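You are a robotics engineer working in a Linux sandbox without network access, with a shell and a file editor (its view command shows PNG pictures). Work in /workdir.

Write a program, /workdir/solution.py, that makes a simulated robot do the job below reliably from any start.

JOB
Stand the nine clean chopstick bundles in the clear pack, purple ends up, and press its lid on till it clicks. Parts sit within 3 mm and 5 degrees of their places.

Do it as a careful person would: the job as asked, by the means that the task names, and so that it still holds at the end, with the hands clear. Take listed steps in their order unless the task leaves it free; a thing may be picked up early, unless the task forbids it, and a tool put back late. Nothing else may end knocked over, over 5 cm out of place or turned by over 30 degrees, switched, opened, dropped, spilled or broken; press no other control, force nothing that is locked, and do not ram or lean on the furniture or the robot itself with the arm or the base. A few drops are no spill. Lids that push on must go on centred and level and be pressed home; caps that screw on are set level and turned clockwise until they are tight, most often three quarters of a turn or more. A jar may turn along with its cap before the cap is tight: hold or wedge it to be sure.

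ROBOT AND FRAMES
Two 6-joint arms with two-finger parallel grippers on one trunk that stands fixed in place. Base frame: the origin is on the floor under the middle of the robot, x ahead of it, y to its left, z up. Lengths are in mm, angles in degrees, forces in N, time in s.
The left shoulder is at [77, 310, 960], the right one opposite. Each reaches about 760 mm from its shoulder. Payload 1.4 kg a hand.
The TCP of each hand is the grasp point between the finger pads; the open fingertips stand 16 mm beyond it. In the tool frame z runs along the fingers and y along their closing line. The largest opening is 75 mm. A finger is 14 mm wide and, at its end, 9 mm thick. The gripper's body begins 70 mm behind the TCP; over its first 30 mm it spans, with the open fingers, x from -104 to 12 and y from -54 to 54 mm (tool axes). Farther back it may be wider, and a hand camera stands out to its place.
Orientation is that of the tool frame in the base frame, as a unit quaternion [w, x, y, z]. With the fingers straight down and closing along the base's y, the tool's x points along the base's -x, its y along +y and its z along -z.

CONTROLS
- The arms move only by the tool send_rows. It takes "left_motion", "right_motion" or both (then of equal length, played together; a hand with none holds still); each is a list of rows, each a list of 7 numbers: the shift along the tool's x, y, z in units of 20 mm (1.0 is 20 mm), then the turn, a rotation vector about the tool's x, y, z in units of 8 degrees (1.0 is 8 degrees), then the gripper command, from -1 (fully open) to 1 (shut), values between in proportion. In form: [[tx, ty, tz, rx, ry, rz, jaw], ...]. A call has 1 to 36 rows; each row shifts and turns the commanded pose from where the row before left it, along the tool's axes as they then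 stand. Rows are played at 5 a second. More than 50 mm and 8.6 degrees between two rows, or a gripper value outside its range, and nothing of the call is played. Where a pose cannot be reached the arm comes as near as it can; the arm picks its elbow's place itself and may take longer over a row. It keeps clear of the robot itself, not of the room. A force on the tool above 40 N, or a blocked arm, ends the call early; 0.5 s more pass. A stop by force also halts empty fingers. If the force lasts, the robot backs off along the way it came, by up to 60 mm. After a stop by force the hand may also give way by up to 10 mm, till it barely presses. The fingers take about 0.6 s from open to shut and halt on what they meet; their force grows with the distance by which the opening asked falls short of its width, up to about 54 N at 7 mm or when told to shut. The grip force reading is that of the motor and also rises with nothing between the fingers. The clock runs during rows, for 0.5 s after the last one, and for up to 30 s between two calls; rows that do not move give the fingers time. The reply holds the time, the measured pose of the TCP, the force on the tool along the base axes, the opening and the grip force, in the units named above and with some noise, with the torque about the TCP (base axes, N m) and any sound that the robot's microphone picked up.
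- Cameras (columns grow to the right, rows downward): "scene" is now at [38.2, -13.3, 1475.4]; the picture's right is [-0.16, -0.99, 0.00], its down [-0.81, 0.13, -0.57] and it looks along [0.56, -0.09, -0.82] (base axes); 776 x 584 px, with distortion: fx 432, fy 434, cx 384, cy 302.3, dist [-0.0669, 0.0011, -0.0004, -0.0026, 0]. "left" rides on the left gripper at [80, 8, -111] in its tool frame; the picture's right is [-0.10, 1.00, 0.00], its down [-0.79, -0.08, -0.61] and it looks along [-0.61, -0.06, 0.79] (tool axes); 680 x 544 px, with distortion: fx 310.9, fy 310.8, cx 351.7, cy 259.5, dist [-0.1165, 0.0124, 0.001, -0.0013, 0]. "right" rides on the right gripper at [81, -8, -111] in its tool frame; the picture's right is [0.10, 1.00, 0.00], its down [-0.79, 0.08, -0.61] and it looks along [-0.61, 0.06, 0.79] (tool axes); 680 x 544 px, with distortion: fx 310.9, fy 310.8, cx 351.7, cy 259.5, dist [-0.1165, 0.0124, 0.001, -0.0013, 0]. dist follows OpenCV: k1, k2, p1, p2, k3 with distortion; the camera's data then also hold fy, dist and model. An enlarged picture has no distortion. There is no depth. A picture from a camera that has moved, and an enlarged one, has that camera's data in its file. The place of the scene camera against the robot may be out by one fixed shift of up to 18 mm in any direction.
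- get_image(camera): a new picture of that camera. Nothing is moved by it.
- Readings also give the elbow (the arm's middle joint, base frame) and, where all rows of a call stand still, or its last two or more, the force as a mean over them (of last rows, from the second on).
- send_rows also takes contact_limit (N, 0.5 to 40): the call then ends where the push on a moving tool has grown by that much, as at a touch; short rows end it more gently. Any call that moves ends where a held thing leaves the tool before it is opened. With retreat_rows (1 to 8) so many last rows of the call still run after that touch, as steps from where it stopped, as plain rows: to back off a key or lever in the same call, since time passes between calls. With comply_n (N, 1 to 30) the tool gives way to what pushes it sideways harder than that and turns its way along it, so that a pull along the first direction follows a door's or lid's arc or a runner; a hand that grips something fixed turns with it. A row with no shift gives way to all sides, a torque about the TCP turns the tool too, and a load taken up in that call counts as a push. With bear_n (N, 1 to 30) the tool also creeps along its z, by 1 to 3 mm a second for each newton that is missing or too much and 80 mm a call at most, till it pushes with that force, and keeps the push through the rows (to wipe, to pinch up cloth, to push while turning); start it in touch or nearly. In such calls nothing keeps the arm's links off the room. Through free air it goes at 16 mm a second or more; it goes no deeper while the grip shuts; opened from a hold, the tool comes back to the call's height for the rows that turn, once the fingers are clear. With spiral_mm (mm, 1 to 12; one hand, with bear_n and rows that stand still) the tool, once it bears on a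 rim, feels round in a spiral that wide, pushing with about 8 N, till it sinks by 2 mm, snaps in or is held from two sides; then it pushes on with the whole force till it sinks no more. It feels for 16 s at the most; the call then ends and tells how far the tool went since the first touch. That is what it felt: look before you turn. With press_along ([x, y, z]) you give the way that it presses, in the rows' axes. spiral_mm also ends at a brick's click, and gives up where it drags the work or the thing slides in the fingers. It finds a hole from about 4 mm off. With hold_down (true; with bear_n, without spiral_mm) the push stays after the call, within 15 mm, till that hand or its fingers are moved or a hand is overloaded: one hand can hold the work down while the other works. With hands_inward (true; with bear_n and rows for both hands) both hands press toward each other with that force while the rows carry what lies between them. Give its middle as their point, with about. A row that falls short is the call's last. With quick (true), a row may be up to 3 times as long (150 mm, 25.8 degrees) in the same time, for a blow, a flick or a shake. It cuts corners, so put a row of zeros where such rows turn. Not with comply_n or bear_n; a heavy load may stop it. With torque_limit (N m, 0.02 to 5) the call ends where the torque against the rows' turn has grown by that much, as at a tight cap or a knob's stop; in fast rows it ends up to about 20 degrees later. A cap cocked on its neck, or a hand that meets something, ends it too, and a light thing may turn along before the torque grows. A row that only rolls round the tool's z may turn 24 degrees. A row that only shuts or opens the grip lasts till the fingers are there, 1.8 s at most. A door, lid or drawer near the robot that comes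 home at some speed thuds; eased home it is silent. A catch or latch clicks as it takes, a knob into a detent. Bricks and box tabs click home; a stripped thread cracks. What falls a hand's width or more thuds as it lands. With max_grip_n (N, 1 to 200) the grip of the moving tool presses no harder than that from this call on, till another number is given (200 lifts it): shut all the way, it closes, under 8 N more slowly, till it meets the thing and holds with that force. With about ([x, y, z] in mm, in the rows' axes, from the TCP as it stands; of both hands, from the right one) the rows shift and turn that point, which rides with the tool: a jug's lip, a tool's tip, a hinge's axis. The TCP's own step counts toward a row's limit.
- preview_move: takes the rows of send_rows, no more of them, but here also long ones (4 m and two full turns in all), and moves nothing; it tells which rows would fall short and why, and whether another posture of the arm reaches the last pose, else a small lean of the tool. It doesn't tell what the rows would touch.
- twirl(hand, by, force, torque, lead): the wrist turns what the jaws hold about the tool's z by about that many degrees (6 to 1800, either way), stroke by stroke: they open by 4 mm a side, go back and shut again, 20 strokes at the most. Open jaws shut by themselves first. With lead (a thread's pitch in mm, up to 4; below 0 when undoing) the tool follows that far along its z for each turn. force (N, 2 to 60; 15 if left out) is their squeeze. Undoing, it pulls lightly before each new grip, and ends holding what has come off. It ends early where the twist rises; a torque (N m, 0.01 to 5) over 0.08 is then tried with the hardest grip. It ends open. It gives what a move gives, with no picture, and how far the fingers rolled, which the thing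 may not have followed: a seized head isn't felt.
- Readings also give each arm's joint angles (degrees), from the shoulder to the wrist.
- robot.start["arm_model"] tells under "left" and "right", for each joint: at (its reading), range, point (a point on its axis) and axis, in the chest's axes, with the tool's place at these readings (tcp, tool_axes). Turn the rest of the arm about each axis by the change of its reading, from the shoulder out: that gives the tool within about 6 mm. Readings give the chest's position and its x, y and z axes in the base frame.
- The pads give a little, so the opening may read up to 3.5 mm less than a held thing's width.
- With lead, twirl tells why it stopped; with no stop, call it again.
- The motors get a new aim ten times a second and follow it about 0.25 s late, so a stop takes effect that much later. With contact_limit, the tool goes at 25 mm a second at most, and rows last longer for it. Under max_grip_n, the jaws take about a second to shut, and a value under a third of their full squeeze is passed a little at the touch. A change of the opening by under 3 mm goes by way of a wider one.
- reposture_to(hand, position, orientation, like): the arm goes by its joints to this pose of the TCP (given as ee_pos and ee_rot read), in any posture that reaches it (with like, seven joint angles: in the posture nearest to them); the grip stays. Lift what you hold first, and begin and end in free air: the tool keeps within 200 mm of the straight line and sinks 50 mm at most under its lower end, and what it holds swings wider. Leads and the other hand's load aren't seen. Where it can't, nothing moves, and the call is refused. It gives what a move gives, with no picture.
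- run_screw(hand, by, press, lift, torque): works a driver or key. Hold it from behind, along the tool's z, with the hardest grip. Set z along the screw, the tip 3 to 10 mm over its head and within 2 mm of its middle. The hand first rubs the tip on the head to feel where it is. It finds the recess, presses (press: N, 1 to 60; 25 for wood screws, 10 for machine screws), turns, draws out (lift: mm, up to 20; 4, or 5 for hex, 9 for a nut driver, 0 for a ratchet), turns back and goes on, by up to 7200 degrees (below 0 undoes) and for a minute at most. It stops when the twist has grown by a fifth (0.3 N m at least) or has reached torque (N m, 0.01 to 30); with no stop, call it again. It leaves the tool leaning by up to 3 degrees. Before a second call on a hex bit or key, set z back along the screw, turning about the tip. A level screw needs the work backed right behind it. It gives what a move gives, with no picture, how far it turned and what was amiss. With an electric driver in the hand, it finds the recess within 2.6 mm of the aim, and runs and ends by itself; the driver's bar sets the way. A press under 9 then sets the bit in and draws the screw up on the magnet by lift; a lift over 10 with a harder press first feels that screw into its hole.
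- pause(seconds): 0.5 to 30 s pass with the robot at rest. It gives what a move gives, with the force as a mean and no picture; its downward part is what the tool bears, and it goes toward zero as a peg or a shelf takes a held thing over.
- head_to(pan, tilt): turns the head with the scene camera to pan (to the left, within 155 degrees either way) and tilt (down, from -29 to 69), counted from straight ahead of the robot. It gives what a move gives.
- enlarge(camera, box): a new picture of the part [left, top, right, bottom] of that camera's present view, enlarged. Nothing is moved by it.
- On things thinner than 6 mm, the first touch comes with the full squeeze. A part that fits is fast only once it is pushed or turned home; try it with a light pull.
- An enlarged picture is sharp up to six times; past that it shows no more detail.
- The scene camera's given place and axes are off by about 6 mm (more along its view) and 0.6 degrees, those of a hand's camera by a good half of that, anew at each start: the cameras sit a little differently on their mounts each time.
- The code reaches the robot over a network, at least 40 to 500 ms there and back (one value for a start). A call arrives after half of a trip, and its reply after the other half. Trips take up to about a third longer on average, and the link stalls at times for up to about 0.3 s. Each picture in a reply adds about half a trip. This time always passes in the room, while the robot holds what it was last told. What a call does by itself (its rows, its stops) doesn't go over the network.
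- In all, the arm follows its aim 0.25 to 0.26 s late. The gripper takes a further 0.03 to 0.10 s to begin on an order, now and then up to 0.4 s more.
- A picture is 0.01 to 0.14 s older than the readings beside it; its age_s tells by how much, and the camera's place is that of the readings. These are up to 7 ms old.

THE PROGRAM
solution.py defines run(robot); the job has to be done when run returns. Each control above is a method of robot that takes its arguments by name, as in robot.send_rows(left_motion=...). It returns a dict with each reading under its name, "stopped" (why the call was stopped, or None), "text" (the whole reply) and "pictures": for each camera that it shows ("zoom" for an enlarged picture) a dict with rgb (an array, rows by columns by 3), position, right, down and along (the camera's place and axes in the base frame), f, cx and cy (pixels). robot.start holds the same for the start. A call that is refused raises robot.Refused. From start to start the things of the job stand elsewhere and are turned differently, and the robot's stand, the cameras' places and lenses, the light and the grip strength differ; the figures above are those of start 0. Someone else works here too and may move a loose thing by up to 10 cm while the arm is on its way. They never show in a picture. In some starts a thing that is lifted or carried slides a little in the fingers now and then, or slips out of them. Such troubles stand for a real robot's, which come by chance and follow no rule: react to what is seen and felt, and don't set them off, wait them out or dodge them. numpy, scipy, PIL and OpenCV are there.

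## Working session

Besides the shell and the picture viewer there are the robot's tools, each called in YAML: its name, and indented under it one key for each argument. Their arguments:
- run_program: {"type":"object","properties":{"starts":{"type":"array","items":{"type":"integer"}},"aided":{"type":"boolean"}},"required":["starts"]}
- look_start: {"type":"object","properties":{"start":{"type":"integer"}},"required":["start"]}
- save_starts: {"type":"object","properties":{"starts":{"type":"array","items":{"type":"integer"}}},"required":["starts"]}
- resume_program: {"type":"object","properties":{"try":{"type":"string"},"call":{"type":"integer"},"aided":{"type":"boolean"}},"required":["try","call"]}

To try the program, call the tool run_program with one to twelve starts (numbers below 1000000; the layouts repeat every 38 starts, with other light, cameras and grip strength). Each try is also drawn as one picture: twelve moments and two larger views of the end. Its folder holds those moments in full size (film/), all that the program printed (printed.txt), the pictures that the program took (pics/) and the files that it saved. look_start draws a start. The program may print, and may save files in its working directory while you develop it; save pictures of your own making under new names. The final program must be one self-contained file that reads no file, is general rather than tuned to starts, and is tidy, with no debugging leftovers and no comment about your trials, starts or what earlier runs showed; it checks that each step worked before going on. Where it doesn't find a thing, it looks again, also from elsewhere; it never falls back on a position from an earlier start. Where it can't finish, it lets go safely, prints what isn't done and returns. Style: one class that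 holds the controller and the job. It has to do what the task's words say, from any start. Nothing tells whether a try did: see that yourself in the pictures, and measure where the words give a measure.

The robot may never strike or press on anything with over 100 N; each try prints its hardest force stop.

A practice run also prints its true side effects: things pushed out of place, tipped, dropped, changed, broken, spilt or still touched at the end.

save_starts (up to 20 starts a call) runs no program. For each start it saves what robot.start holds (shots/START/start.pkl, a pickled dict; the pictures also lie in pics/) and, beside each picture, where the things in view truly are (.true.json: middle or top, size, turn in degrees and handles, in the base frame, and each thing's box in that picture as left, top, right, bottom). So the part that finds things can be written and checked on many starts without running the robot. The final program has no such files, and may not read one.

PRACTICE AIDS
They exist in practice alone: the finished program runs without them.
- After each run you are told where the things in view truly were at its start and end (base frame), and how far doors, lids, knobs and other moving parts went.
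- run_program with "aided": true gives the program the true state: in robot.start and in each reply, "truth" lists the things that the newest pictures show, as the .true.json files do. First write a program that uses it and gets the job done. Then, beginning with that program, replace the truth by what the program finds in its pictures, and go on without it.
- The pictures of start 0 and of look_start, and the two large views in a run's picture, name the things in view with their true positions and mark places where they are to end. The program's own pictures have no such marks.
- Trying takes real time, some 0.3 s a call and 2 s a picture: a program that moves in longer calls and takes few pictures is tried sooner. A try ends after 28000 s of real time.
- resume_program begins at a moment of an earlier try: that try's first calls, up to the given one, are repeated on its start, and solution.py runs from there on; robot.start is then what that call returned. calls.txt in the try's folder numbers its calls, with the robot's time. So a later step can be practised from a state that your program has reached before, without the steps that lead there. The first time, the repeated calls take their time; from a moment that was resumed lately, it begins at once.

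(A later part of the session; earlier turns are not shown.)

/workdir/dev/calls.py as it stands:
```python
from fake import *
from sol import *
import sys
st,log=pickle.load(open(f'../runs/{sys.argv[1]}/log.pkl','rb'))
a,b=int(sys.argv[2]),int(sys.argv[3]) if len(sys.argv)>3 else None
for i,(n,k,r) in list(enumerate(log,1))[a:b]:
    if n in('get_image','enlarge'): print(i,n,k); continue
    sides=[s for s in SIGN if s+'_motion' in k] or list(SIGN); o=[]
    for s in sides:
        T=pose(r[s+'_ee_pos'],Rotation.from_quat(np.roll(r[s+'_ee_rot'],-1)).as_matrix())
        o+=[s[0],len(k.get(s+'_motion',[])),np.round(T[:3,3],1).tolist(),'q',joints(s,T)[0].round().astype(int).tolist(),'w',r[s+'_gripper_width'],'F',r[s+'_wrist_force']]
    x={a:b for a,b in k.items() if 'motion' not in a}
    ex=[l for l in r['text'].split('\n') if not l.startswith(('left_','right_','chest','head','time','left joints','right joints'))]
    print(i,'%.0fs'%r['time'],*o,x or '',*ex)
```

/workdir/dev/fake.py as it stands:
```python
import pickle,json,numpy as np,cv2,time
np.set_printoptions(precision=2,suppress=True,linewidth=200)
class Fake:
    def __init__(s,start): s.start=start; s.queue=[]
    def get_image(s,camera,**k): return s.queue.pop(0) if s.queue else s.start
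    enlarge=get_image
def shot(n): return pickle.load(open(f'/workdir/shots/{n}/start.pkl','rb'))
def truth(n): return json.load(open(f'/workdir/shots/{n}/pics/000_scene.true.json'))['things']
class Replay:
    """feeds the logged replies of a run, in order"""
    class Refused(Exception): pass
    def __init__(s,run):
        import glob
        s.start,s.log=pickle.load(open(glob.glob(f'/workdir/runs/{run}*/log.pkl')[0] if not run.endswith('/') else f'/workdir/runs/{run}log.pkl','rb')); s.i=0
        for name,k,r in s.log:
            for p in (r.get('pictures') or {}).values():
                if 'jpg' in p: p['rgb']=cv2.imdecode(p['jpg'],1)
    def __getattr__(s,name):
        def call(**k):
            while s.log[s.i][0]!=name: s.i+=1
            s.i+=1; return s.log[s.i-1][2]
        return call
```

run_program:
  starts: [262,263,264,265,266,267,268,269,270,271]

```text
start 262: the program ran to its end; ended at 1234 s after 544 calls; force stops 0; side effects: none; picture: runs/041_start262/film.png
truly, at the start (base frame, mm): chopstick bundle middle [475.0, 2.0, 752.0], turned -90.0 degrees; chopstick bundle middle [477.0, 55.0, 752.0], turned -93.0 degrees; chopstick bundle middle [475.0, 138.0, 752.0], turned -90.0 degrees; chopstick bundle middle [383.0, 190.0, 752.0], turned -93.0 degrees; chopstick bundle middle [424.0, 242.0, 752.0], turned -89.0 degrees; chopstick bundle middle [498.0, -215.0, 752.0], turned -93.0 degrees; chopstick bundle middle [385.0, -338.0, 752.0], turned -90.0 degrees; chopstick bundle middle [421.0, -380.0, 752.0], turned -90.0 degrees; chopstick bundle middle [499.0, -448.0, 752.0], turned -83.0 degrees; clear lid middle [550.0, -118.0, 822.0], turned 96.0 degrees; clear pack middle [385.0, -100.0, 818.0], turned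 -90.0 degrees; scrap tray middle [335.0, 495.0, 752.0], turned -90.0 degrees; thumb nut middle [460.0, 425.0, 747.0], turned -90.0 degrees; thumb nut middle [460.0, 375.0, 747.0], turned -90.0 degrees; element cover middle [420.0, 550.0, 747.0], turned -90.0 degrees; spoilt bundle middle [433.0, -274.0, 752.0], turned -89.0 degrees
truly, at the end (base frame, mm): chopstick bundle middle [415.0, -131.0, 872.0], turned -90.0 degrees; chopstick bundle middle [415.0, -100.0, 872.0], turned -90.0 degrees; chopstick bundle middle [415.0, -67.0, 872.0], turned -90.0 degrees; chopstick bundle middle [386.0, -69.0, 872.0], turned -90.0 degrees; chopstick bundle middle [352.0, -131.0, 872.0], turned 90.0 degrees; chopstick bundle middle [353.0, -69.0, 872.0], turned -89.0 degrees; chopstick bundle middle [384.0, -130.0, 872.0], turned -90.0 degrees; chopstick bundle middle [384.0, -99.0, 872.0], turned -90.0 degrees; chopstick bundle middle [354.0, -98.0, 872.0], turned 90.0 degrees; clear lid middle [384.0, -100.0, 949.0], turned 90.0 degrees; scrap tray middle [335.0, 495.0, 752.0], turned -90.0 degrees; yellow chopstick rest middle [320.0, -555.0, 748.0], turned 5.0 degrees; blue chopstick rest middle [320.0, -625.0, 748.0], turned -6.0 degrees; element cover middle [420.0, 550.0, 747.0], turned -90.0 degrees; thumb nut middle [460.0, 425.0, 747.0], turned -90.0 degrees; thumb nut middle [460.0, 375.0, 747.0], turned -90.0 degrees
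[0] pair (4, 5)
[235] Setback: the bundle is not where it was.
[544] Done: nine bundles stand in the pack and the lid has clicked home.

start 263: the program ran to its end; ended at 1449 s after 648 calls; force stops 0; side effects: none; picture: runs/041_start263/film.png
truly, at the start (base frame, mm): chopstick bundle middle [453.0, 121.0, 752.0], turned -93.0 degrees; chopstick bundle middle [453.0, 179.0, 752.0], turned -90.0 degrees; chopstick bundle middle [409.0, 230.0, 752.0], turned -92.0 degrees; chopstick bundle middle [441.0, 282.0, 752.0], turned -91.0 degrees; chopstick bundle middle [432.0, 336.0, 752.0], turned -92.0 degrees; chopstick bundle middle [400.0, -105.0, 752.0], turned -92.0 degrees; chopstick bundle middle [397.0, -228.0, 752.0], turned -88.0 degrees; chopstick bundle middle [415.0, -278.0, 752.0], turned -91.0 degrees; chopstick bundle middle [510.0, -330.0, 752.0], turned -90.0 degrees; clear lid middle [606.0, 14.0, 822.0], turned -100.0 degrees; clear pack middle [385.0, 0.0, 818.0], turned -90.0 degrees; yellow chopstick rest middle [320.0, -455.0, 748.0], turned 5.0 degrees; blue chopstick rest middle [320.0, -525.0, 748.0], turned -6.0 degrees; red chopstick middle [500.0, -467.0, 758.0], turned 0.0 degrees; green chopstick middle [500.0, -439.0, 758.0], turned 0.0 degrees; black chopstick middle [500.0, -495.0, 758.0], turned 0.0 degrees
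truly, at the end (base frame, mm): chopstick bundle middle [413.0, 32.0, 872.0], turned -90.0 degrees; chopstick bundle middle [385.0, 30.0, 872.0], turned -90.0 degrees; chopstick bundle middle [384.0, -29.0, 872.0], turned -91.0 degrees; chopstick bundle middle [352.0, 1.0, 872.0], turned 90.0 degrees; chopstick bundle middle [353.0, -29.0, 872.0], turned -90.0 degrees; chopstick bundle middle [413.0, 1.0, 872.0], turned 90.0 degrees; chopstick bundle middle [417.0, -30.0, 872.0], turned -90.0 degrees; chopstick bundle middle [383.0, 0.0, 872.0], turned 90.0 degrees; chopstick bundle middle [353.0, 32.0, 872.0], turned -90.0 degrees; clear lid middle [384.0, 1.0, 949.0], turned -89.0 degrees; yellow chopstick rest middle [320.0, -455.0, 748.0], turned 5.0 degrees; blue chopstick rest middle [320.0, -525.0, 748.0], turned -6.0 degrees; scrap tray middle [335.0, 595.0, 752.0], turned -90.0 degrees; thumb nut middle [460.0, 475.0, 747.0], turned -90.0 degrees; thumb nut middle [460.0, 525.0, 747.0], turned -90.0 degrees; element cover middle [420.0, 650.0, 747.0], turned -90.0 degrees
[0] pair (0, 1)
[157] Setback: the bundle has slid in the fingers.
[409] Setback: the bundle slipped out of the fingers.
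[439] Setback: the bundle is not where it was.
[472] Setback: the bundle is not where it was.
[648] Done: nine bundles stand in the pack and the lid has clicked home.

start 264: the program ran to its end; ended at 1225 s after 537 calls; force stops 0; side effects: none; picture: runs/041_start264/film.png
truly, at the start (base frame, mm): chopstick bundle middle [445.0, 10.0, 752.0], turned -83.0 degrees; chopstick bundle middle [485.0, 72.0, 752.0], turned -91.0 degrees; chopstick bundle middle [499.0, 132.0, 752.0], turned -94.0 degrees; chopstick bundle middle [483.0, 186.0, 752.0], turned -91.0 degrees; chopstick bundle middle [474.0, 242.0, 752.0], turned -89.0 degrees; chopstick bundle middle [475.0, -211.0, 752.0], turned -92.0 degrees; chopstick bundle middle [505.0, -334.0, 752.0], turned -87.0 degrees; chopstick bundle middle [482.0, -383.0, 752.0], turned -90.0 degrees; chopstick bundle middle [539.0, -460.0, 752.0], turned -96.0 degrees; clear lid middle [665.0, -99.0, 822.0], turned 15.0 degrees; clear pack middle [435.0, -100.0, 818.0], turned -90.0 degrees; scrap tray middle [385.0, 495.0, 752.0], turned -90.0 degrees; spoilt bundle middle [483.0, -274.0, 752.0], turned -89.0 degrees; thumb nut middle [510.0, 425.0, 747.0], turned -90.0 degrees; thumb nut middle [510.0, 375.0, 747.0], turned -90.0 degrees; element cover middle [470.0, 550.0, 747.0], turned -90.0 degrees
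truly, at the end (base frame, mm): chopstick bundle middle [465.0, -132.0, 872.0], turned -90.0 degrees; chopstick bundle middle [463.0, -70.0, 872.0], turned -91.0 degrees; chopstick bundle middle [433.0, -132.0, 872.0], turned 90.0 degrees; chopstick bundle middle [435.0, -71.0, 872.0], turned -90.0 degrees; chopstick bundle middle [401.0, -69.0, 872.0], turned 90.0 degrees; chopstick bundle middle [464.0, -102.0, 872.0], turned -90.0 degrees; chopstick bundle middle [433.0, -102.0, 872.0], turned 90.0 degrees; chopstick bundle middle [402.0, -132.0, 872.0], turned -90.0 degrees; chopstick bundle middle [401.0, -100.0, 872.0], turned 90.0 degrees; clear lid middle [434.0, -101.0, 949.0], turned -91.0 degrees; scrap tray middle [385.0, 495.0, 752.0], turned -90.0 degrees; yellow chopstick rest middle [370.0, -555.0, 748.0], turned 5.0 degrees; blue chopstick rest middle [370.0, -625.0, 748.0], turned -6.0 degrees; element cover middle [470.0, 550.0, 747.0], turned -90.0 degrees; thumb nut middle [510.0, 425.0, 747.0], turned -90.0 degrees; thumb nut middle [510.0, 375.0, 747.0], turned -90.0 degrees
[0] pair (7, 8)
[537] Done: nine bundles stand in the pack and the lid has clicked home.

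start 265: the program ran to its end; ended at 1160 s after 538 calls; force stops 0; side effects: none; picture: runs/041_start265/film.png
truly, at the start (base frame, mm): chopstick bundle middle [395.0, 154.0, 752.0], turned -94.0 degrees; chopstick bundle middle [457.0, 228.0, 752.0], turned -91.0 degrees; chopstick bundle middle [404.0, 280.0, 752.0], turned -86.0 degrees; chopstick bundle middle [433.0, 336.0, 752.0], turned -91.0 degrees; chopstick bundle middle [507.0, 394.0, 752.0], turned -90.0 degrees; chopstick bundle middle [396.0, -38.0, 752.0], turned -93.0 degrees; chopstick bundle middle [444.0, -179.0, 752.0], turned -89.0 degrees; chopstick bundle middle [432.0, -233.0, 752.0], turned -90.0 degrees; chopstick bundle middle [394.0, -319.0, 752.0], turned -108.0 degrees; clear lid middle [623.0, 48.0, 822.0], turned 14.0 degrees; clear pack middle [385.0, 50.0, 818.0], turned -90.0 degrees; yellow chopstick rest middle [320.0, -405.0, 748.0], turned 5.0 degrees; blue chopstick rest middle [320.0, -475.0, 748.0], turned -6.0 degrees; black chopstick middle [500.0, -445.0, 758.0], turned 0.0 degrees; red chopstick middle [500.0, -417.0, 758.0], turned 0.0 degrees; yellow chopstick middle [500.0, -473.0, 758.0], turned 0.0 degrees
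truly, at the end (base frame, mm): chopstick bundle middle [417.0, 81.0, 872.0], turned 90.0 degrees; chopstick bundle middle [418.0, 51.0, 872.0], turned 90.0 degrees; chopstick bundle middle [416.0, 19.0, 872.0], turned -89.0 degrees; chopstick bundle middle [386.0, 50.0, 872.0], turned 90.0 degrees; chopstick bundle middle [353.0, 50.0, 872.0], turned -90.0 degrees; chopstick bundle middle [354.0, 19.0, 872.0], turned -91.0 degrees; chopstick bundle middle [384.0, 20.0, 872.0], turned 91.0 degrees; chopstick bundle middle [387.0, 80.0, 872.0], turned 90.0 degrees; chopstick bundle middle [353.0, 82.0, 872.0], turned 90.0 degrees; clear lid middle [386.0, 50.0, 949.0], turned 90.0 degrees; blue chopstick rest middle [320.0, -475.0, 748.0], turned -6.0 degrees; yellow chopstick rest middle [320.0, -405.0, 748.0], turned 5.0 degrees; scrap tray middle [335.0, 645.0, 752.0], turned -90.0 degrees; thumb nut middle [460.0, 525.0, 747.0], turned -90.0 degrees; thumb nut middle [460.0, 575.0, 747.0], turned -90.0 degrees; yellow chopstick middle [500.0, -473.0, 758.0], turned 0.0 degrees
[0] pair (2, 5)
[33] Setback: the bundle is not where it was.
[538] Done: nine bundles stand in the pack and the lid has clicked home.

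start 266: the program ran to its end; ended at 1170 s after 595 calls; force stops 0; side effects: none; picture: runs/041_start266/film.png
truly, at the start (base frame, mm): chopstick bundle middle [479.0, 67.0, 752.0], turned -88.0 degrees; chopstick bundle middle [498.0, 123.0, 752.0], turned -91.0 degrees; chopstick bundle middle [476.0, 175.0, 752.0], turned -93.0 degrees; chopstick bundle middle [483.0, 236.0, 752.0], turned -91.0 degrees; chopstick bundle middle [465.0, 284.0, 752.0], turned -91.0 degrees; chopstick bundle middle [514.0, -170.0, 752.0], turned -86.0 degrees; chopstick bundle middle [497.0, -280.0, 752.0], turned -89.0 degrees; chopstick bundle middle [460.0, -338.0, 752.0], turned -91.0 degrees; chopstick bundle middle [549.0, -400.0, 752.0], turned -94.0 degrees; clear lid middle [590.0, -42.0, 822.0], turned -27.0 degrees; yellow chopstick rest middle [370.0, -505.0, 748.0], turned 5.0 degrees; blue chopstick rest middle [370.0, -575.0, 748.0], turned -6.0 degrees; scrap tray middle [385.0, 545.0, 752.0], turned -90.0 degrees; thumb nut middle [510.0, 425.0, 747.0], turned -90.0 degrees; thumb nut middle [510.0, 475.0, 747.0], turned -90.0 degrees; element cover middle [470.0, 600.0, 747.0], turned -90.0 degrees
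truly, at the end (base frame, mm): chopstick bundle middle [465.0, -83.0, 872.0], turned -90.0 degrees; chopstick bundle middle [464.0, -21.0, 872.0], turned 90.0 degrees; chopstick bundle middle [433.0, -81.0, 872.0], turned -90.0 degrees; chopstick bundle middle [433.0, -52.0, 872.0], turned 91.0 degrees; chopstick bundle middle [433.0, -21.0, 872.0], turned -89.0 degrees; chopstick bundle middle [465.0, -51.0, 872.0], turned -90.0 degrees; chopstick bundle middle [401.0, -50.0, 872.0], turned 90.0 degrees; chopstick bundle middle [402.0, -82.0, 872.0], turned -90.0 degrees; chopstick bundle middle [401.0, -21.0, 872.0], turned 90.0 degrees; clear lid middle [434.0, -51.0, 949.0], turned -90.0 degrees; yellow chopstick rest middle [370.0, -505.0, 748.0], turned 5.0 degrees; scrap tray middle [385.0, 545.0, 752.0], turned -90.0 degrees; blue chopstick rest middle [370.0, -575.0, 748.0], turned -6.0 degrees; element cover middle [470.0, 600.0, 747.0], turned -90.0 degrees; thumb nut middle [510.0, 475.0, 747.0], turned -90.0 degrees; thumb nut middle [510.0, 425.0, 747.0], turned -90.0 degrees
[0] pair (4, 7)
[334] Setback: the bundle slipped out of the fingers.
[595] Done: nine bundles stand in the pack and the lid has clicked home.

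start 267: the program ran to its end; ended at 1692 s after 934 calls; force stops 0; side effects: none; picture: runs/041_start267/film.png
truly, at the start (base frame, mm): chopstick bundle middle [514.0, -39.0, 752.0], turned -81.0 degrees; chopstick bundle middle [435.0, 22.0, 752.0], turned -91.0 degrees; chopstick bundle middle [412.0, 87.0, 752.0], turned -91.0 degrees; chopstick bundle middle [453.0, 136.0, 752.0], turned -91.0 degrees; chopstick bundle middle [424.0, 192.0, 752.0], turned -89.0 degrees; chopstick bundle middle [420.0, -269.0, 752.0], turned -87.0 degrees; chopstick bundle middle [444.0, -379.0, 752.0], turned -89.0 degrees; chopstick bundle middle [449.0, -439.0, 752.0], turned -91.0 degrees; chopstick bundle middle [467.0, -511.0, 752.0], turned -96.0 degrees; clear lid middle [575.0, -170.0, 822.0], turned 98.0 degrees; yellow chopstick rest middle [320.0, -605.0, 748.0], turned 5.0 degrees; scrap tray middle [335.0, 445.0, 752.0], turned -90.0 degrees; thumb nut middle [460.0, 325.0, 747.0], turned -90.0 degrees; thumb nut middle [460.0, 375.0, 747.0], turned -90.0 degrees; blue chopstick rest middle [320.0, -675.0, 748.0], turned -6.0 degrees; cover clip middle [520.0, 325.0, 749.0], turned -90.0 degrees
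truly, at the end (base frame, mm): chopstick bundle middle [419.0, -192.0, 873.0], turned -90.0 degrees; chopstick bundle middle [434.0, 26.0, 752.0], turned -89.0 degrees; chopstick bundle middle [412.0, 87.0, 752.0], turned -91.0 degrees; chopstick bundle middle [453.0, 136.0, 752.0], turned -91.0 degrees; chopstick bundle middle [424.0, 192.0, 752.0], turned -89.0 degrees; chopstick bundle middle [402.0, -29.0, 753.0], turned 180.0 degrees; chopstick bundle middle [444.0, -379.0, 752.0], turned -89.0 degrees; chopstick bundle middle [449.0, -439.0, 752.0], turned -91.0 degrees; chopstick bundle middle [467.0, -511.0, 752.0], turned -96.0 degrees; clear lid middle [575.0, -170.0, 822.0], turned 98.0 degrees; scrap tray middle [335.0, 445.0, 752.0], turned -90.0 degrees; yellow chopstick rest middle [320.0, -605.0, 748.0], turned 5.0 degrees; element cover middle [420.0, 500.0, 747.0], turned -90.0 degrees; blue chopstick rest middle [320.0, -675.0, 748.0], turned -6.0 degrees; thumb nut middle [460.0, 375.0, 747.0], turned -90.0 degrees; spoilt bundle middle [433.0, -324.0, 752.0], turned -89.0 degrees
[0] pair (3, 4)
[255] Setback: the bundle does not go into its cell.
[258] Setback: the left arm finds no free way.
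[261] Setback: the left arm finds no free way.
[475] Setback: the bundle does not go into its cell.
[478] Setback: the left arm finds no free way.
[481] Setback: the left arm finds no free way.
[697] Setback: the bundle does not go into its cell.
[700] Setback: the left arm finds no free way.
[703] Setback: the left arm finds no free way.
[918] Setback: the bundle does not go into its cell.
[921] Setback: the left arm finds no free way.
[924] Setback: the left arm finds no free way.
[934] Not done: 1 of nine bundles stand in the pack, and the lid is not home.

start 268: the program ran to its end; ended at 1230 s after 526 calls; force stops 0; side effects: none; picture: runs/041_start268/film.png
truly, at the start (base frame, mm): chopstick bundle middle [546.0, 103.0, 752.0], turned -87.0 degrees; chopstick bundle middle [518.0, 173.0, 752.0], turned -94.0 degrees; chopstick bundle middle [533.0, 232.0, 752.0], turned -93.0 degrees; chopstick bundle middle [500.0, 296.0, 752.0], turned -91.0 degrees; chopstick bundle middle [480.0, 348.0, 752.0], turned -89.0 degrees; chopstick bundle middle [446.0, -110.0, 752.0], turned -93.0 degrees; chopstick bundle middle [518.0, -234.0, 752.0], turned -88.0 degrees; chopstick bundle middle [482.0, -283.0, 752.0], turned -90.0 degrees; chopstick bundle middle [503.0, -377.0, 752.0], turned -86.0 degrees; clear lid middle [593.0, 11.0, 822.0], turned 86.0 degrees; clear pack middle [435.0, 0.0, 818.0], turned -90.0 degrees; scrap tray middle [385.0, 595.0, 752.0], turned -90.0 degrees; spoilt bundle middle [483.0, -174.0, 752.0], turned -89.0 degrees; thumb nut middle [510.0, 475.0, 747.0], turned -90.0 degrees; thumb nut middle [510.0, 525.0, 747.0], turned -90.0 degrees; element cover middle [470.0, 650.0, 747.0], turned -90.0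 degrees
truly, at the end (base frame, mm): chopstick bundle middle [404.0, -30.0, 872.0], turned 90.0 degrees; chopstick bundle middle [465.0, 0.0, 872.0], turned 90.0 degrees; chopstick bundle middle [466.0, -29.0, 872.0], turned -90.0 degrees; chopstick bundle middle [433.0, 0.0, 872.0], turned 90.0 degrees; chopstick bundle middle [404.0, 2.0, 872.0], turned -89.0 degrees; chopstick bundle middle [465.0, 33.0, 872.0], turned 90.0 degrees; chopstick bundle middle [434.0, -29.0, 872.0], turned 90.0 degrees; chopstick bundle middle [433.0, 31.0, 872.0], turned 90.0 degrees; chopstick bundle middle [404.0, 33.0, 872.0], turned -90.0 degrees; clear lid middle [435.0, 1.0, 949.0], turned 90.0 degrees; yellow chopstick rest middle [370.0, -455.0, 748.0], turned 5.0 degrees; blue chopstick rest middle [370.0, -525.0, 748.0], turned -6.0 degrees; scrap tray middle [385.0, 595.0, 752.0], turned -90.0 degrees; thumb nut middle [510.0, 475.0, 747.0], turned -90.0 degrees; thumb nut middle [510.0, 525.0, 747.0], turned -90.0 degrees; element cover middle [470.0, 650.0, 747.0], turned -90.0 degrees
[0] pair (2, 5)
[526] Done: nine bundles stand in the pack and the lid has clicked home.

start 269: the program ran to its end; ended at 1063 s after 517 calls; force stops 0; side effects: none; picture: runs/041_start269/film.png
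truly, at the start (base frame, mm): chopstick bundle middle [508.0, 106.0, 752.0], turned -88.0 degrees; chopstick bundle middle [557.0, 165.0, 752.0], turned -95.0 degrees; chopstick bundle middle [502.0, 228.0, 752.0], turned -92.0 degrees; chopstick bundle middle [554.0, 279.0, 752.0], turned -91.0 degrees; chopstick bundle middle [517.0, 333.0, 752.0], turned -95.0 degrees; chopstick bundle middle [532.0, -124.0, 752.0], turned -93.0 degrees; chopstick bundle middle [528.0, -227.0, 752.0], turned -93.0 degrees; chopstick bundle middle [566.0, -285.0, 752.0], turned -94.0 degrees; chopstick bundle middle [490.0, -370.0, 752.0], turned -75.0 degrees; clear lid middle [656.0, 8.0, 822.0], turned -98.0 degrees; yellow chopstick rest middle [420.0, -455.0, 748.0], turned 5.0 degrees; blue chopstick rest middle [420.0, -525.0, 748.0], turned -6.0 degrees; scrap tray middle [435.0, 595.0, 752.0], turned -90.0 degrees; thumb nut middle [560.0, 475.0, 747.0], turned -90.0 degrees; thumb nut middle [560.0, 525.0, 747.0], turned -90.0 degrees; element cover middle [520.0, 650.0, 747.0], turned -90.0 degrees
truly, at the end (base frame, mm): chopstick bundle middle [453.0, -29.0, 872.0], turned -90.0 degrees; chopstick bundle middle [516.0, 32.0, 872.0], turned 90.0 degrees; chopstick bundle middle [484.0, 33.0, 872.0], turned -90.0 degrees; chopstick bundle middle [486.0, -30.0, 872.0], turned 90.0 degrees; chopstick bundle middle [454.0, 2.0, 872.0], turned -90.0 degrees; chopstick bundle middle [516.0, 0.0, 872.0], turned 90.0 degrees; chopstick bundle middle [517.0, -32.0, 872.0], turned 90.0 degrees; chopstick bundle middle [485.0, 1.0, 872.0], turned 90.0 degrees; chopstick bundle middle [452.0, 32.0, 872.0], turned -90.0 degrees; clear lid middle [485.0, 1.0, 950.0],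 turned -91.0 degrees; yellow chopstick rest middle [420.0, -455.0, 748.0], turned 5.0 degrees; blue chopstick rest middle [420.0, -525.0, 748.0], turned -6.0 degrees; scrap tray middle [435.0, 595.0, 752.0], turned -90.0 degrees; thumb nut middle [560.0, 475.0, 747.0], turned -90.0 degrees; thumb nut middle [560.0, 525.0, 747.0], turned -90.0 degrees; element cover middle [520.0, 650.0, 747.0], turned -90.0 degrees
[0] pair (0, 1)
[517] Done: nine bundles stand in the pack and the lid has clicked home.

start 270: the program ran to its end; ended at 1217 s after 592 calls; force stops 0; side effects: none; picture: runs/041_start270/film.png
truly, at the start (base frame, mm): chopstick bundle middle [491.0, 170.0, 752.0], turned -87.0 degrees; chopstick bundle middle [548.0, 223.0, 752.0], turned -88.0 degrees; chopstick bundle middle [485.0, 283.0, 752.0], turned -90.0 degrees; chopstick bundle middle [504.0, 340.0, 752.0], turned -89.0 degrees; chopstick bundle middle [453.0, 398.0, 752.0], turned -89.0 degrees; chopstick bundle middle [505.0, -73.0, 752.0], turned -87.0 degrees; chopstick bundle middle [490.0, -178.0, 752.0], turned -89.0 degrees; chopstick bundle middle [576.0, -232.0, 752.0], turned -89.0 degrees; chopstick bundle middle [502.0, -319.0, 752.0], turned -74.0 degrees; clear lid middle [666.0, 59.0, 822.0], turned 16.0 degrees; yellow chopstick rest middle [370.0, -405.0, 748.0], turned 5.0 degrees; blue chopstick rest middle [370.0, -475.0, 748.0], turned -6.0 degrees; scrap tray middle [385.0, 645.0, 752.0], turned -90.0 degrees; thumb nut middle [510.0, 525.0, 747.0], turned -90.0 degrees; thumb nut middle [510.0, 575.0, 747.0], turned -90.0 degrees; red chopstick middle [550.0, -417.0, 758.0], turned 0.0 degrees
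truly, at the end (base frame, mm): chopstick bundle middle [464.0, 19.0, 872.0], turned -90.0 degrees; chopstick bundle middle [466.0, 50.0, 872.0], turned -90.0 degrees; chopstick bundle middle [433.0, 19.0, 872.0], turned -90.0 degrees; chopstick bundle middle [403.0, 81.0, 872.0], turned 90.0 degrees; chopstick bundle middle [402.0, 19.0, 872.0], turned -91.0 degrees; chopstick bundle middle [463.0, 83.0, 872.0], turned -90.0 degrees; chopstick bundle middle [433.0, 83.0, 872.0], turned 89.0 degrees; chopstick bundle middle [433.0, 52.0, 872.0], turned -90.0 degrees; chopstick bundle middle [401.0, 50.0, 872.0], turned 90.0 degrees; clear lid middle [434.0, 51.0, 949.0], turned 90.0 degrees; blue chopstick rest middle [370.0, -475.0, 748.0], turned -6.0 degrees; yellow chopstick rest middle [370.0, -405.0, 748.0], turned 5.0 degrees; scrap tray middle [385.0, 645.0, 752.0], turned -90.0 degrees; thumb nut middle [510.0, 525.0, 747.0], turned -90.0 degrees; thumb nut middle [510.0, 575.0, 747.0], turned -90.0 degrees; bamboo case middle [455.0, -715.0, 753.0], turned -90.0 degrees
[0] pair (1, 2)
[134] Setback: the bundle slipped out of the fingers.
[592] Done: nine bundles stand in the pack and the lid has clicked home.

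start 271: the program ran to its end; ended at 1254 s after 560 calls; force stops 0; side effects: none; picture: runs/041_start271/film.png
truly, at the start (base frame, mm): chopstick bundle middle [518.0, 13.0, 752.0], turned -85.0 degrees; chopstick bundle middle [467.0, 76.0, 752.0], turned -89.0 degrees; chopstick bundle middle [474.0, 126.0, 752.0], turned -90.0 degrees; chopstick bundle middle [493.0, 186.0, 752.0], turned -92.0 degrees; chopstick bundle middle [474.0, 242.0, 752.0], turned -89.0 degrees; chopstick bundle middle [468.0, -224.0, 752.0], turned -88.0 degrees; chopstick bundle middle [513.0, -338.0, 752.0], turned -90.0 degrees; chopstick bundle middle [467.0, -385.0, 752.0], turned -92.0 degrees; chopstick bundle middle [505.0, -450.0, 752.0], turned -90.0 degrees; clear lid middle [658.0, -124.0, 822.0], turned 83.0 degrees; scrap tray middle [385.0, 495.0, 752.0], turned -90.0 degrees; yellow chopstick rest middle [370.0, -555.0, 748.0], turned 5.0 degrees; blue chopstick rest middle [370.0, -625.0, 748.0], turned -6.0 degrees; thumb nut middle [510.0, 425.0, 747.0], turned -90.0 degrees; element cover middle [470.0, 550.0, 747.0], turned -90.0 degrees; thumb nut middle [510.0, 375.0, 747.0], turned -90.0 degrees
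truly, at the end (base frame, mm): chopstick bundle middle [465.0, -129.0, 872.0], turned 90.0 degrees; chopstick bundle middle [464.0, -69.0, 872.0], turned 90.0 degrees; chopstick bundle middle [433.0, -68.0, 872.0], turned 90.0 degrees; chopstick bundle middle [433.0, -129.0, 872.0], turned -90.0 degrees; chopstick bundle middle [403.0, -99.0, 872.0], turned -90.0 degrees; chopstick bundle middle [466.0, -100.0, 872.0], turned -90.0 degrees; chopstick bundle middle [434.0, -99.0, 872.0], turned -90.0 degrees; chopstick bundle middle [402.0, -129.0, 872.0], turned -90.0 degrees; chopstick bundle middle [404.0, -69.0, 872.0], turned 90.0 degrees; clear lid middle [434.0, -99.0, 949.0], turned -91.0 degrees; scrap tray middle [385.0, 495.0, 752.0], turned -90.0 degrees; yellow chopstick rest middle [370.0, -555.0, 748.0], turned 5.0 degrees; blue chopstick rest middle [370.0, -625.0, 748.0], turned -6.0 degrees; element cover middle [470.0, 550.0, 747.0], turned -90.0 degrees; thumb nut middle [510.0, 425.0, 747.0], turned -90.0 degrees; thumb nut middle [510.0, 375.0, 747.0], turned -90.0 degrees
[0] pair (3, 5)
[83] Setback: the bundle is not where it was.
[560] Done: nine bundles stand in the pack and the lid has clicked home.
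```

```bash
cd /workdir/dev; export OMP_NUM_THREADS=1 OPENBLAS_NUM_THREADS=1; head -48 ../runs/041_start267/notes.txt | cut -c1-170; python3 calls.py 041_start267 48 125 | cut -c1-130
```

```text
0 >>> pair (3, 4)
5 measure ['scene'] pack gr9 moved [-1.6  0.3  0.  -0.  -0.  -0.3]
8 measure ['scene', 'scene', 'scene'] ck:9|0:999|1:999|2:999|3:999|4:999|5:999|6:999|7:185|8:999|9:999
12 measure ['left'] ck:9|0:599|1:999|2:999|3:999|4:99|5:999|6:7|8:9|9:5
14 measure ['left'] ck:9|0:699|1:899|2:699|3:999|4:88|5:699|6:|8:|9:9
16 measure ['left'] ck:9|0:998|1:799|2:98|3:999|4:|5:|6:|8:|9:
18 measure ['left'] ck:9|0:|1:99|2:|3:99|4:79|5:|6:7|8:9|9:5
22 measure ['right'] ck:9|0:699|1:99|2:|3:99|4:899|5:9|6:799|8:99|9:999
24 measure ['right'] ck:8|0:|1:99|2:|3:|4:999|5:|6:999|8:969|9:89
26 measure ['right'] ck:9|0:|1:|2:|3:4|4:989|5:|6:99|8:92|9:999
28 measure ['right'] ck:9|0:|1:99|2:|3:99|4:898|5:|6:|8:|9:
29 measure ['scene', 'left', 'left', 'left', 'left', 'right', 'right', 'right', 'right'] lid co9 fa8 ne9 ta7 moved [ 0.1 -0.9  0.   0.1 -0.   0.8]
29     lid lid [189.7 -20.8  -0. ] z [  0.  -0. 100.]
29     bundle 7 spoilt [  47.6 -170.6   12.4] z [-100.    1.    0.]
29 surveyed 9 + 0
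32 measure ['right'] ck:0|0:279|1:959|2:99|3:0|4:|5:4|6:|8:|9:|id:003
37 measure ['right'] ck:|0:990|1:979|2:|3:8|4:|5:|6:|8:|9:|id:900
45 measure ['left', 'scene'] bundle 1 ba8 bo9 cu5 to9 moved [-4.2  0.4 -2.9 -0.4  0.1 -0. ]
54 measure ['left', 'scene'] bundle 1 ba7 bo9 cu7 fo9 moved [-0.2 -0.7 -3.8  0.3  0.2  0. ]
72 count (None,) True [3]
75 measure ['right'] ck:6|0:|2:|3:|4:999|5:|6:999|8:99|9:999|id:95
79 measure ['right'] ck:|0:|2:|3:|4:999|5:|6:999|8:|9:969|id:
86 measure ['left', 'scene'] bundle 4 ba6 cu6 to0 moved [ 1.  -0.1 -2.5  0.1  0.5 -0. ]
86 measure ['left', 'scene'] bundle 4 ba6 cu6 to0 moved [ 0.2 -0.1 -2.6  0.9  2.4 -0.2]
94 measure ['left', 'scene'] bundle 4 ba9 bo9 cu3 fo9 moved [-0.4  0.1  0.9 -0.4  0.1  0. ]
110 measure ['left', 'scene'] bundle 4 ba8 bo9 cu5 fo9 moved [  2.8 -11.1  -0.5  -7.6  -1.5   0.2]
126 measure ['left', 'scene'] bundle 4 ba8 bo9 cu4 fo9 moved [  0.6 -10.9  -0.3  -6.1  -0.4   0.1]
142 measure ['left', 'scene'] bundle 4 ba9 bo9 cu5 fo9 to8 moved [ 0.6 -9.  -0.5 -5.  -0.3  0.1]
157 measure ['left', 'scene'] bundle 4 ba9 bo9 cu7 fo9 to8 moved [-0.  -9.8  0.1 -5.4  0.1  0.1]
173 measure ['left', 'scene'] bundle 4 ba9 bo9 cu6 fo9 to8 moved [ -0.1 -12.   -0.8  -6.8   0.1   0.1]
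189 measure ['left', 'scene'] bundle 4 ba9 bo9 cu5 fo9 to8 moved [-0.2 -9.2 -1.  -5.3  0.2  0.1]
204 measure ['left', 'scene'] bundle 4 ba9 bo8 cu5 fo9 to8 moved [-0.4 -3.1 -0.7 -1.8  0.3  0. ]
221 measure ['left', 'scene'] bundle 4 ba9 bo9 cu5 fo9 to8 moved [-0.5 -5.9 -1.  -3.6  0.4  0.1]
239 measure ['left', 'scene'] bundle 4 ba9 bo9 cu6 fo6 to8 moved [ 2.2 -2.  -0.4 -1.4 -1.1 -0.2]
255 >>> Setback: the bundle does not go into its cell.
258 >>> Setback: the left arm finds no free way.
261 >>> Setback: the left arm finds no free way.
275 measure ['left'] ck:0|0:599|2:999|3:691|4:796|5:999|6:8|8:9|9:5|id:998
277 measure ['left'] ck:0|0:599|2:679|3:990|4:584|5:499|6:|8:|9:|id:999
279 measure ['left'] ck:2|0:998|2:98|3:990|4:586|5:|6:|8:|9:|id:998
281 measure ['left'] ck:0|0:|2:|3:|4:|5:|6:5|8:|9:2|id:998
285 measure ['right'] ck:0|0:399|2:|3:86|4:5|5:9|6:969|8:999|9:999|id:795
287 measure ['right'] ck:1|0:|2:|3:|4:0|5:|6:989|8:989|9:599|id:995
289 measure ['right'] ck:2|0:|2:|3:|4:7|5:|6:99|8:93|9:999|id:995
291 measure ['right'] ck:1|0:|2:|3:95|4:7|5:|6:|8:|9:|id:995
292     bundle 4 bundle [ 14.8 121.9  12.1] z [100.  -1.  -0.]
292     lid lid [189.9 -20.8   0.1] z [  0.   0. 100.]
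292     bundle 7 spoilt [  47.6 -170.6   12.4] z [-100.    1.    0.]
49 159s r 3 [342.6, -53.4, 957.7] q [27, 27, 82, 69, 25, 34] w 54.7 F [0.9, -0.3, -0.8] 
50 160s r 3 [345.4, -74.0, 1005.8] q [24, 26, 73, 80, 25, 31] w 54.7 F [-0.3, -0.1, -1.4] 
51 164s r 16 [264.8, -459.0, 1028.1] q [-37, -5, 97, 74, 0, -2] w 54.7 F [0.8, 1.1, 1.0] 
52 169s l 20 [410.7, -54.0, 1136.5] q [-30, 9, 95, -1, -52, 8] w 23.9 F [-0.8, 0.4, -0.7] 
53 enlarge {'camera': 'scene', 'box': [300, 166, 494, 312]}
54 get_image {'camera': 'left'}
55 175s l 10 [413.5, -167.2, 1146.1] q [-41, 29, 67, 4, -50, 6] w 23.9 F [-0.8, 1.9, -1.7] 
56 176s l 3 [414.7, -170.7, 1142.4] q [-41, 30, 67, 4, -50, 6] w 23.9 F [-0.8, 0.8, -0.4] 
57 177s l 2 [415.5, -172.4, 1141.0] q [-41, 31, 66, 3, -50, 6] w 23.9 F [1.0, 0.2, 0.7] 
58 178s l 2 [415.9, -172.1, 1132.9] q [-41, 31, 68, 2, -50, 6] w 23.9 F [0.1, -0.2, 0.1] 
59 179s l 2 [415.8, -172.4, 1125.7] q [-41, 31, 69, 1, -50, 6] w 23.9 F [0.6, -0.4, 0.1] 
60 180s l 2 [416.2, -172.7, 1123.6] q [-41, 31, 70, 0, -50, 6] w 23.9 F [-0.2, -0.2, -0.1] 
61 181s l 2 [416.9, -173.1, 1119.6] q [-41, 31, 71, -1, -50, 6] w 23.9 F [-0.7, -0.2, 0.3] 
62 182s l 2 [416.8, -172.9, 1110.3] q [-41, 31, 73, -3, -50, 6] w 23.9 F [-0.7, -0.1, -0.9] 
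63 183s l 2 [417.3, -173.8, 1109.0] q [-41, 31, 73, -3, -50, 6] w 23.9 F [-1.4, 0.5, -0.3] 
64 184s l 2 [419.0, -175.1, 1107.4] q [-41, 31, 73, -4, -50, 6] w 23.9 F [-0.5, -0.1, 0.5] 
65 185s l 2 [418.4, -174.6, 1100.0] q [-41, 31, 75, -5, -50, 6] w 23.9 F [-0.9, -0.4, 0.2] 
66 188s l 9 [417.9, -175.2, 1075.6] q [-41, 32, 80, -11, -50, 6] w 23.9 F [0.6, 0.0, -0.4] 
67 190s l 6 [417.5, -175.8, 1030.6] q [-41, 34, 87, -21, -50, 6] w 23.9 F [0.7, -0.8, 1.4] 
68 191s l 6 [417.4, -175.7, 1015.5] q [-41, 35, 89, -23, -50, 6] w 23.9 F [0.9, 0.0, 0.4] 
69 193s l 3 [417.4, -176.0, 1015.9] q [-41, 35, 89, -24, -50, 6] w 44.8 F [0.0, -0.5, 0.7] 
70 194s l 3 [419.2, -149.3, 1048.4] q [-39, 29, 89, -17, -52, 7] w 44.8 F [-0.6, -0.5, -0.4] 
71 200s l 26 [264.1, 480.1, 1034.1] q [42, -7, 99, 69, -3, 6] w 44.8 F [-0.4, -0.1, -0.1] 
72 enlarge {'camera': 'scene', 'box': [393, 233, 529, 335]}
73 202s r 3 [263.7, -459.8, 1026.6] q [-38, -5, 98, 74, 0, -2] w 37.7 F [-0.1, 0.8, -0.4] 
74 206s r 14 [416.6, -272.0, 819.6] q [5, 33, 98, 45, -1, 2] w 37.7 F [-0.4, 0.0, -0.7] 
75 get_image {'camera': 'right'}
76 208s r 4 [423.5, -268.2, 790.7] q [5, 38, 99, 40, -1, 3] w 37.7 F [-0.3, -0.1, 0.7] 
77 209s r 1 [417.8, -268.7, 782.4] q [5, 38, 100, 38, -1, 3] w 37.7 F [0.0, 0.0, 0.7] 
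78 210s r 1 [418.1, -269.7, 782.4] q [5, 38, 100, 38, -1, 3] w 37.7 F [0.0, 0.1, 0.7] 
79 get_image {'camera': 'right'}
80 212s r 4 [419.2, -270.4, 758.2] q [5, 41, 101, 34, -1, 3] w 37.7 F [-0.6, -1.3, 0.9] 
81 213s r 3 [418.8, -270.7, 757.0] q [5, 41, 102, 34, -1, 3] w 24.9 F [0.4, 0.0, 3.0] 
82 215s r 4 [411.9, -271.2, 811.6] q [5, 34, 99, 45, -1, 3] w 24.9 F [-0.2, 0.4, -0.4] 
83 224s r 32 [447.8, -2.6, 928.6] q [33, 25, 92, 26, 11, 14] w 24.9 F [0.2, -0.5, 0.6] 
84 enlarge {'camera': 'scene', 'box': [249, 149, 413, 272]}
85 229s l 18 [506.3, 97.4, 1010.6] q [-7, 24, 97, 7, -54, -32] w 59.9 F [-1.5, 0.1, 0.2] 
86 get_image {'camera': 'left'}
87 235s l 5 [521.9, 43.9, 993.1] q [-13, 30, 93, -1, -51, -37] w 59.9 F [-1.0, 0.3, -0.2] 
88 237s l 3 [523.2, 43.9, 993.4] q [-13, 30, 92, -1, -51, -37] w 23.7 F [-2.2, 0.9, -0.1] 
89 238s r 3 [447.2, -2.6, 927.3] q [33, 25, 92, 26, 11, 14] w 54.6 F [-0.7, -0.2, -0.3] 
90 240s r 3 [423.4, -26.7, 961.6] q [32, 17, 95, 31, 12, 12] w 54.6 F [0.6, 0.9, -0.4] 
91 244s r 19 [262.4, -460.1, 1022.3] q [-38, -5, 99, 73, -1, -2] w 54.6 F [0.2, -0.2, 0.4] 
92 248s l 15 [417.6, -51.9, 1130.3] q [-30, 11, 94, 0, -52, 8] w 23.7 F [0.0, -0.3, -1.0] 
93 enlarge {'camera': 'scene', 'box': [298, 167, 493, 314]}
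94 get_image {'camera': 'left'}
95 256s l 10 [413.6, -165.3, 1151.2] q [-41, 29, 66, 5, -50, 7] w 23.7 F [-1.7, 3.3, -1.3] 
96 257s l 3 [413.4, -166.8, 1149.4] q [-41, 29, 66, 5, -49, 7] w 23.7 F [0.0, 1.5, 0.6] 
97 258s l 3 [412.9, -168.0, 1144.2] q [-41, 29, 67, 5, -49, 7] w 23.7 F [0.5, 1.0, 0.5] 
98 259s l 2 [412.7, -170.5, 1141.3] q [-41, 29, 68, 4, -49, 7] w 23.9 F [0.4, 2.3, 1.2] 
99 260s l 2 [413.0, -171.7, 1133.3] q [-41, 30, 69, 3, -49, 7] w 23.9 F [0.6, 1.9, 1.1] 
100 261s l 2 [412.8, -173.0, 1130.4] q [-41, 30, 70, 2, -49, 6] w 23.9 F [0.5, 1.6, 0.9] 
101 262s l 2 [413.2, -173.4, 1125.5] q [-41, 30, 71, 1, -49, 6] w 23.9 F [-0.5, 2.6, 0.8] 
102 263s l 2 [413.2, -173.6, 1119.0] q [-41, 30, 72, 0, -49, 6] w 23.9 F [-0.1, 1.6, 1.9] 
103 264s l 2 [413.5, -173.4, 1112.9] q [-41, 30, 73, -1, -49, 7] w 23.9 F [0.9, 2.0, 0.5] 
104 266s l 2 [415.1, -175.2, 1106.0] q [-41, 31, 73, -2, -49, 7] w 23.9 F [-1.4, 2.3, 1.0] 
105 267s l 2 [417.0, -176.5, 1100.0] q [-41, 31, 73, -2, -49, 7] w 23.9 F [0.7, 2.1, 1.0] 
106 269s l 9 [416.1, -180.9, 1098.6] q [-41, 31, 76, -10, -50, 5] w 23.9 F [-0.3, 2.4, 4.1] 
107 271s l 8 [416.4, -182.3, 1147.9] q [-42, 33, 62, 5, -50, 6] w 23.9 F [-1.5, 1.5, -1.3] 
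108 274s l 11 [421.9, -57.5, 1131.7] q [-30, 12, 92, -1, -52, 7] w 23.9 F [1.2, -1.1, -0.4] 
109 enlarge {'camera': 'scene', 'box': [302, 163, 498, 310]}
110 get_image {'camera': 'left'}
111 280s l 10 [415.0, -161.0, 1146.9] q [-39, 26, 78, -15, -52, 0] w 23.9 F [-1.2, 0.4, -0.3] 
112 281s l 3 [413.3, -166.0, 1143.4] q [-40, 27, 78, -15, -51, 0] w 23.9 F [-1.6, 1.3, -0.9] 
113 282s l 2 [414.5, -167.3, 1140.2] q [-40, 28, 78, -16, -51, 0] w 23.9 F [-0.5, 1.5, -0.1] 
114 283s l 2 [415.2, -168.3, 1137.4] q [-40, 28, 79, -16, -51, 0] w 23.7 F [1.0, 1.7, 1.5] 
115 284s l 2 [415.3, -169.2, 1131.7] q [-40, 28, 80, -17, -51, 0] w 23.6 F [0.0, 0.9, 0.3] 
116 285s l 2 [414.5, -170.4, 1128.0] q [-40, 28, 81, -19, -50, 0] w 24.1 F [1.2, 1.2, 0.7] 
117 286s l 2 [414.3, -169.9, 1122.0] q [-40, 28, 82, -20, -51, 0] w 24.1 F [0.3, 1.5, 1.3] 
118 287s l 2 [413.2, -171.1, 1116.4] q [-41, 28, 83, -21, -50, 0] w 24.1 F [-0.1, 0.5, 0.3] 
119 288s l 2 [412.7, -170.8, 1113.2] q [-41, 28, 84, -22, -50, 0] w 24.1 F [0.3, 1.6, 0.8] 
120 290s l 2 [414.1, -172.0, 1105.5] q [-41, 29, 84, -23, -50, 0] w 24.1 F [0.2, 1.8, 0.6] 
121 291s l 2 [416.0, -173.8, 1099.4] q [-41, 30, 84, -23, -50, 0] w 24.1 F [-0.9, 3.5, 1.7] 
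122 293s l 9 [414.5, -175.8, 1098.4] q [-41, 30, 87, -30, -51, -2] w 23.9 F [-1.3, 2.5, 3.9] 
123 295s l 8 [417.1, -178.9, 1135.5] q [-41, 30, 76, -16, -51, -1] w 23.9 F [-0.4, 1.3, -0.4] 
124 298s l 11 [419.9, -52.9, 1142.2] q [-29, 10, 102, -21, -54, -1] w 23.9 F [1.3, -0.7, -0.3] 
125 enlarge {'camera': 'scene', 'box': [301, 157, 498, 305]}
```

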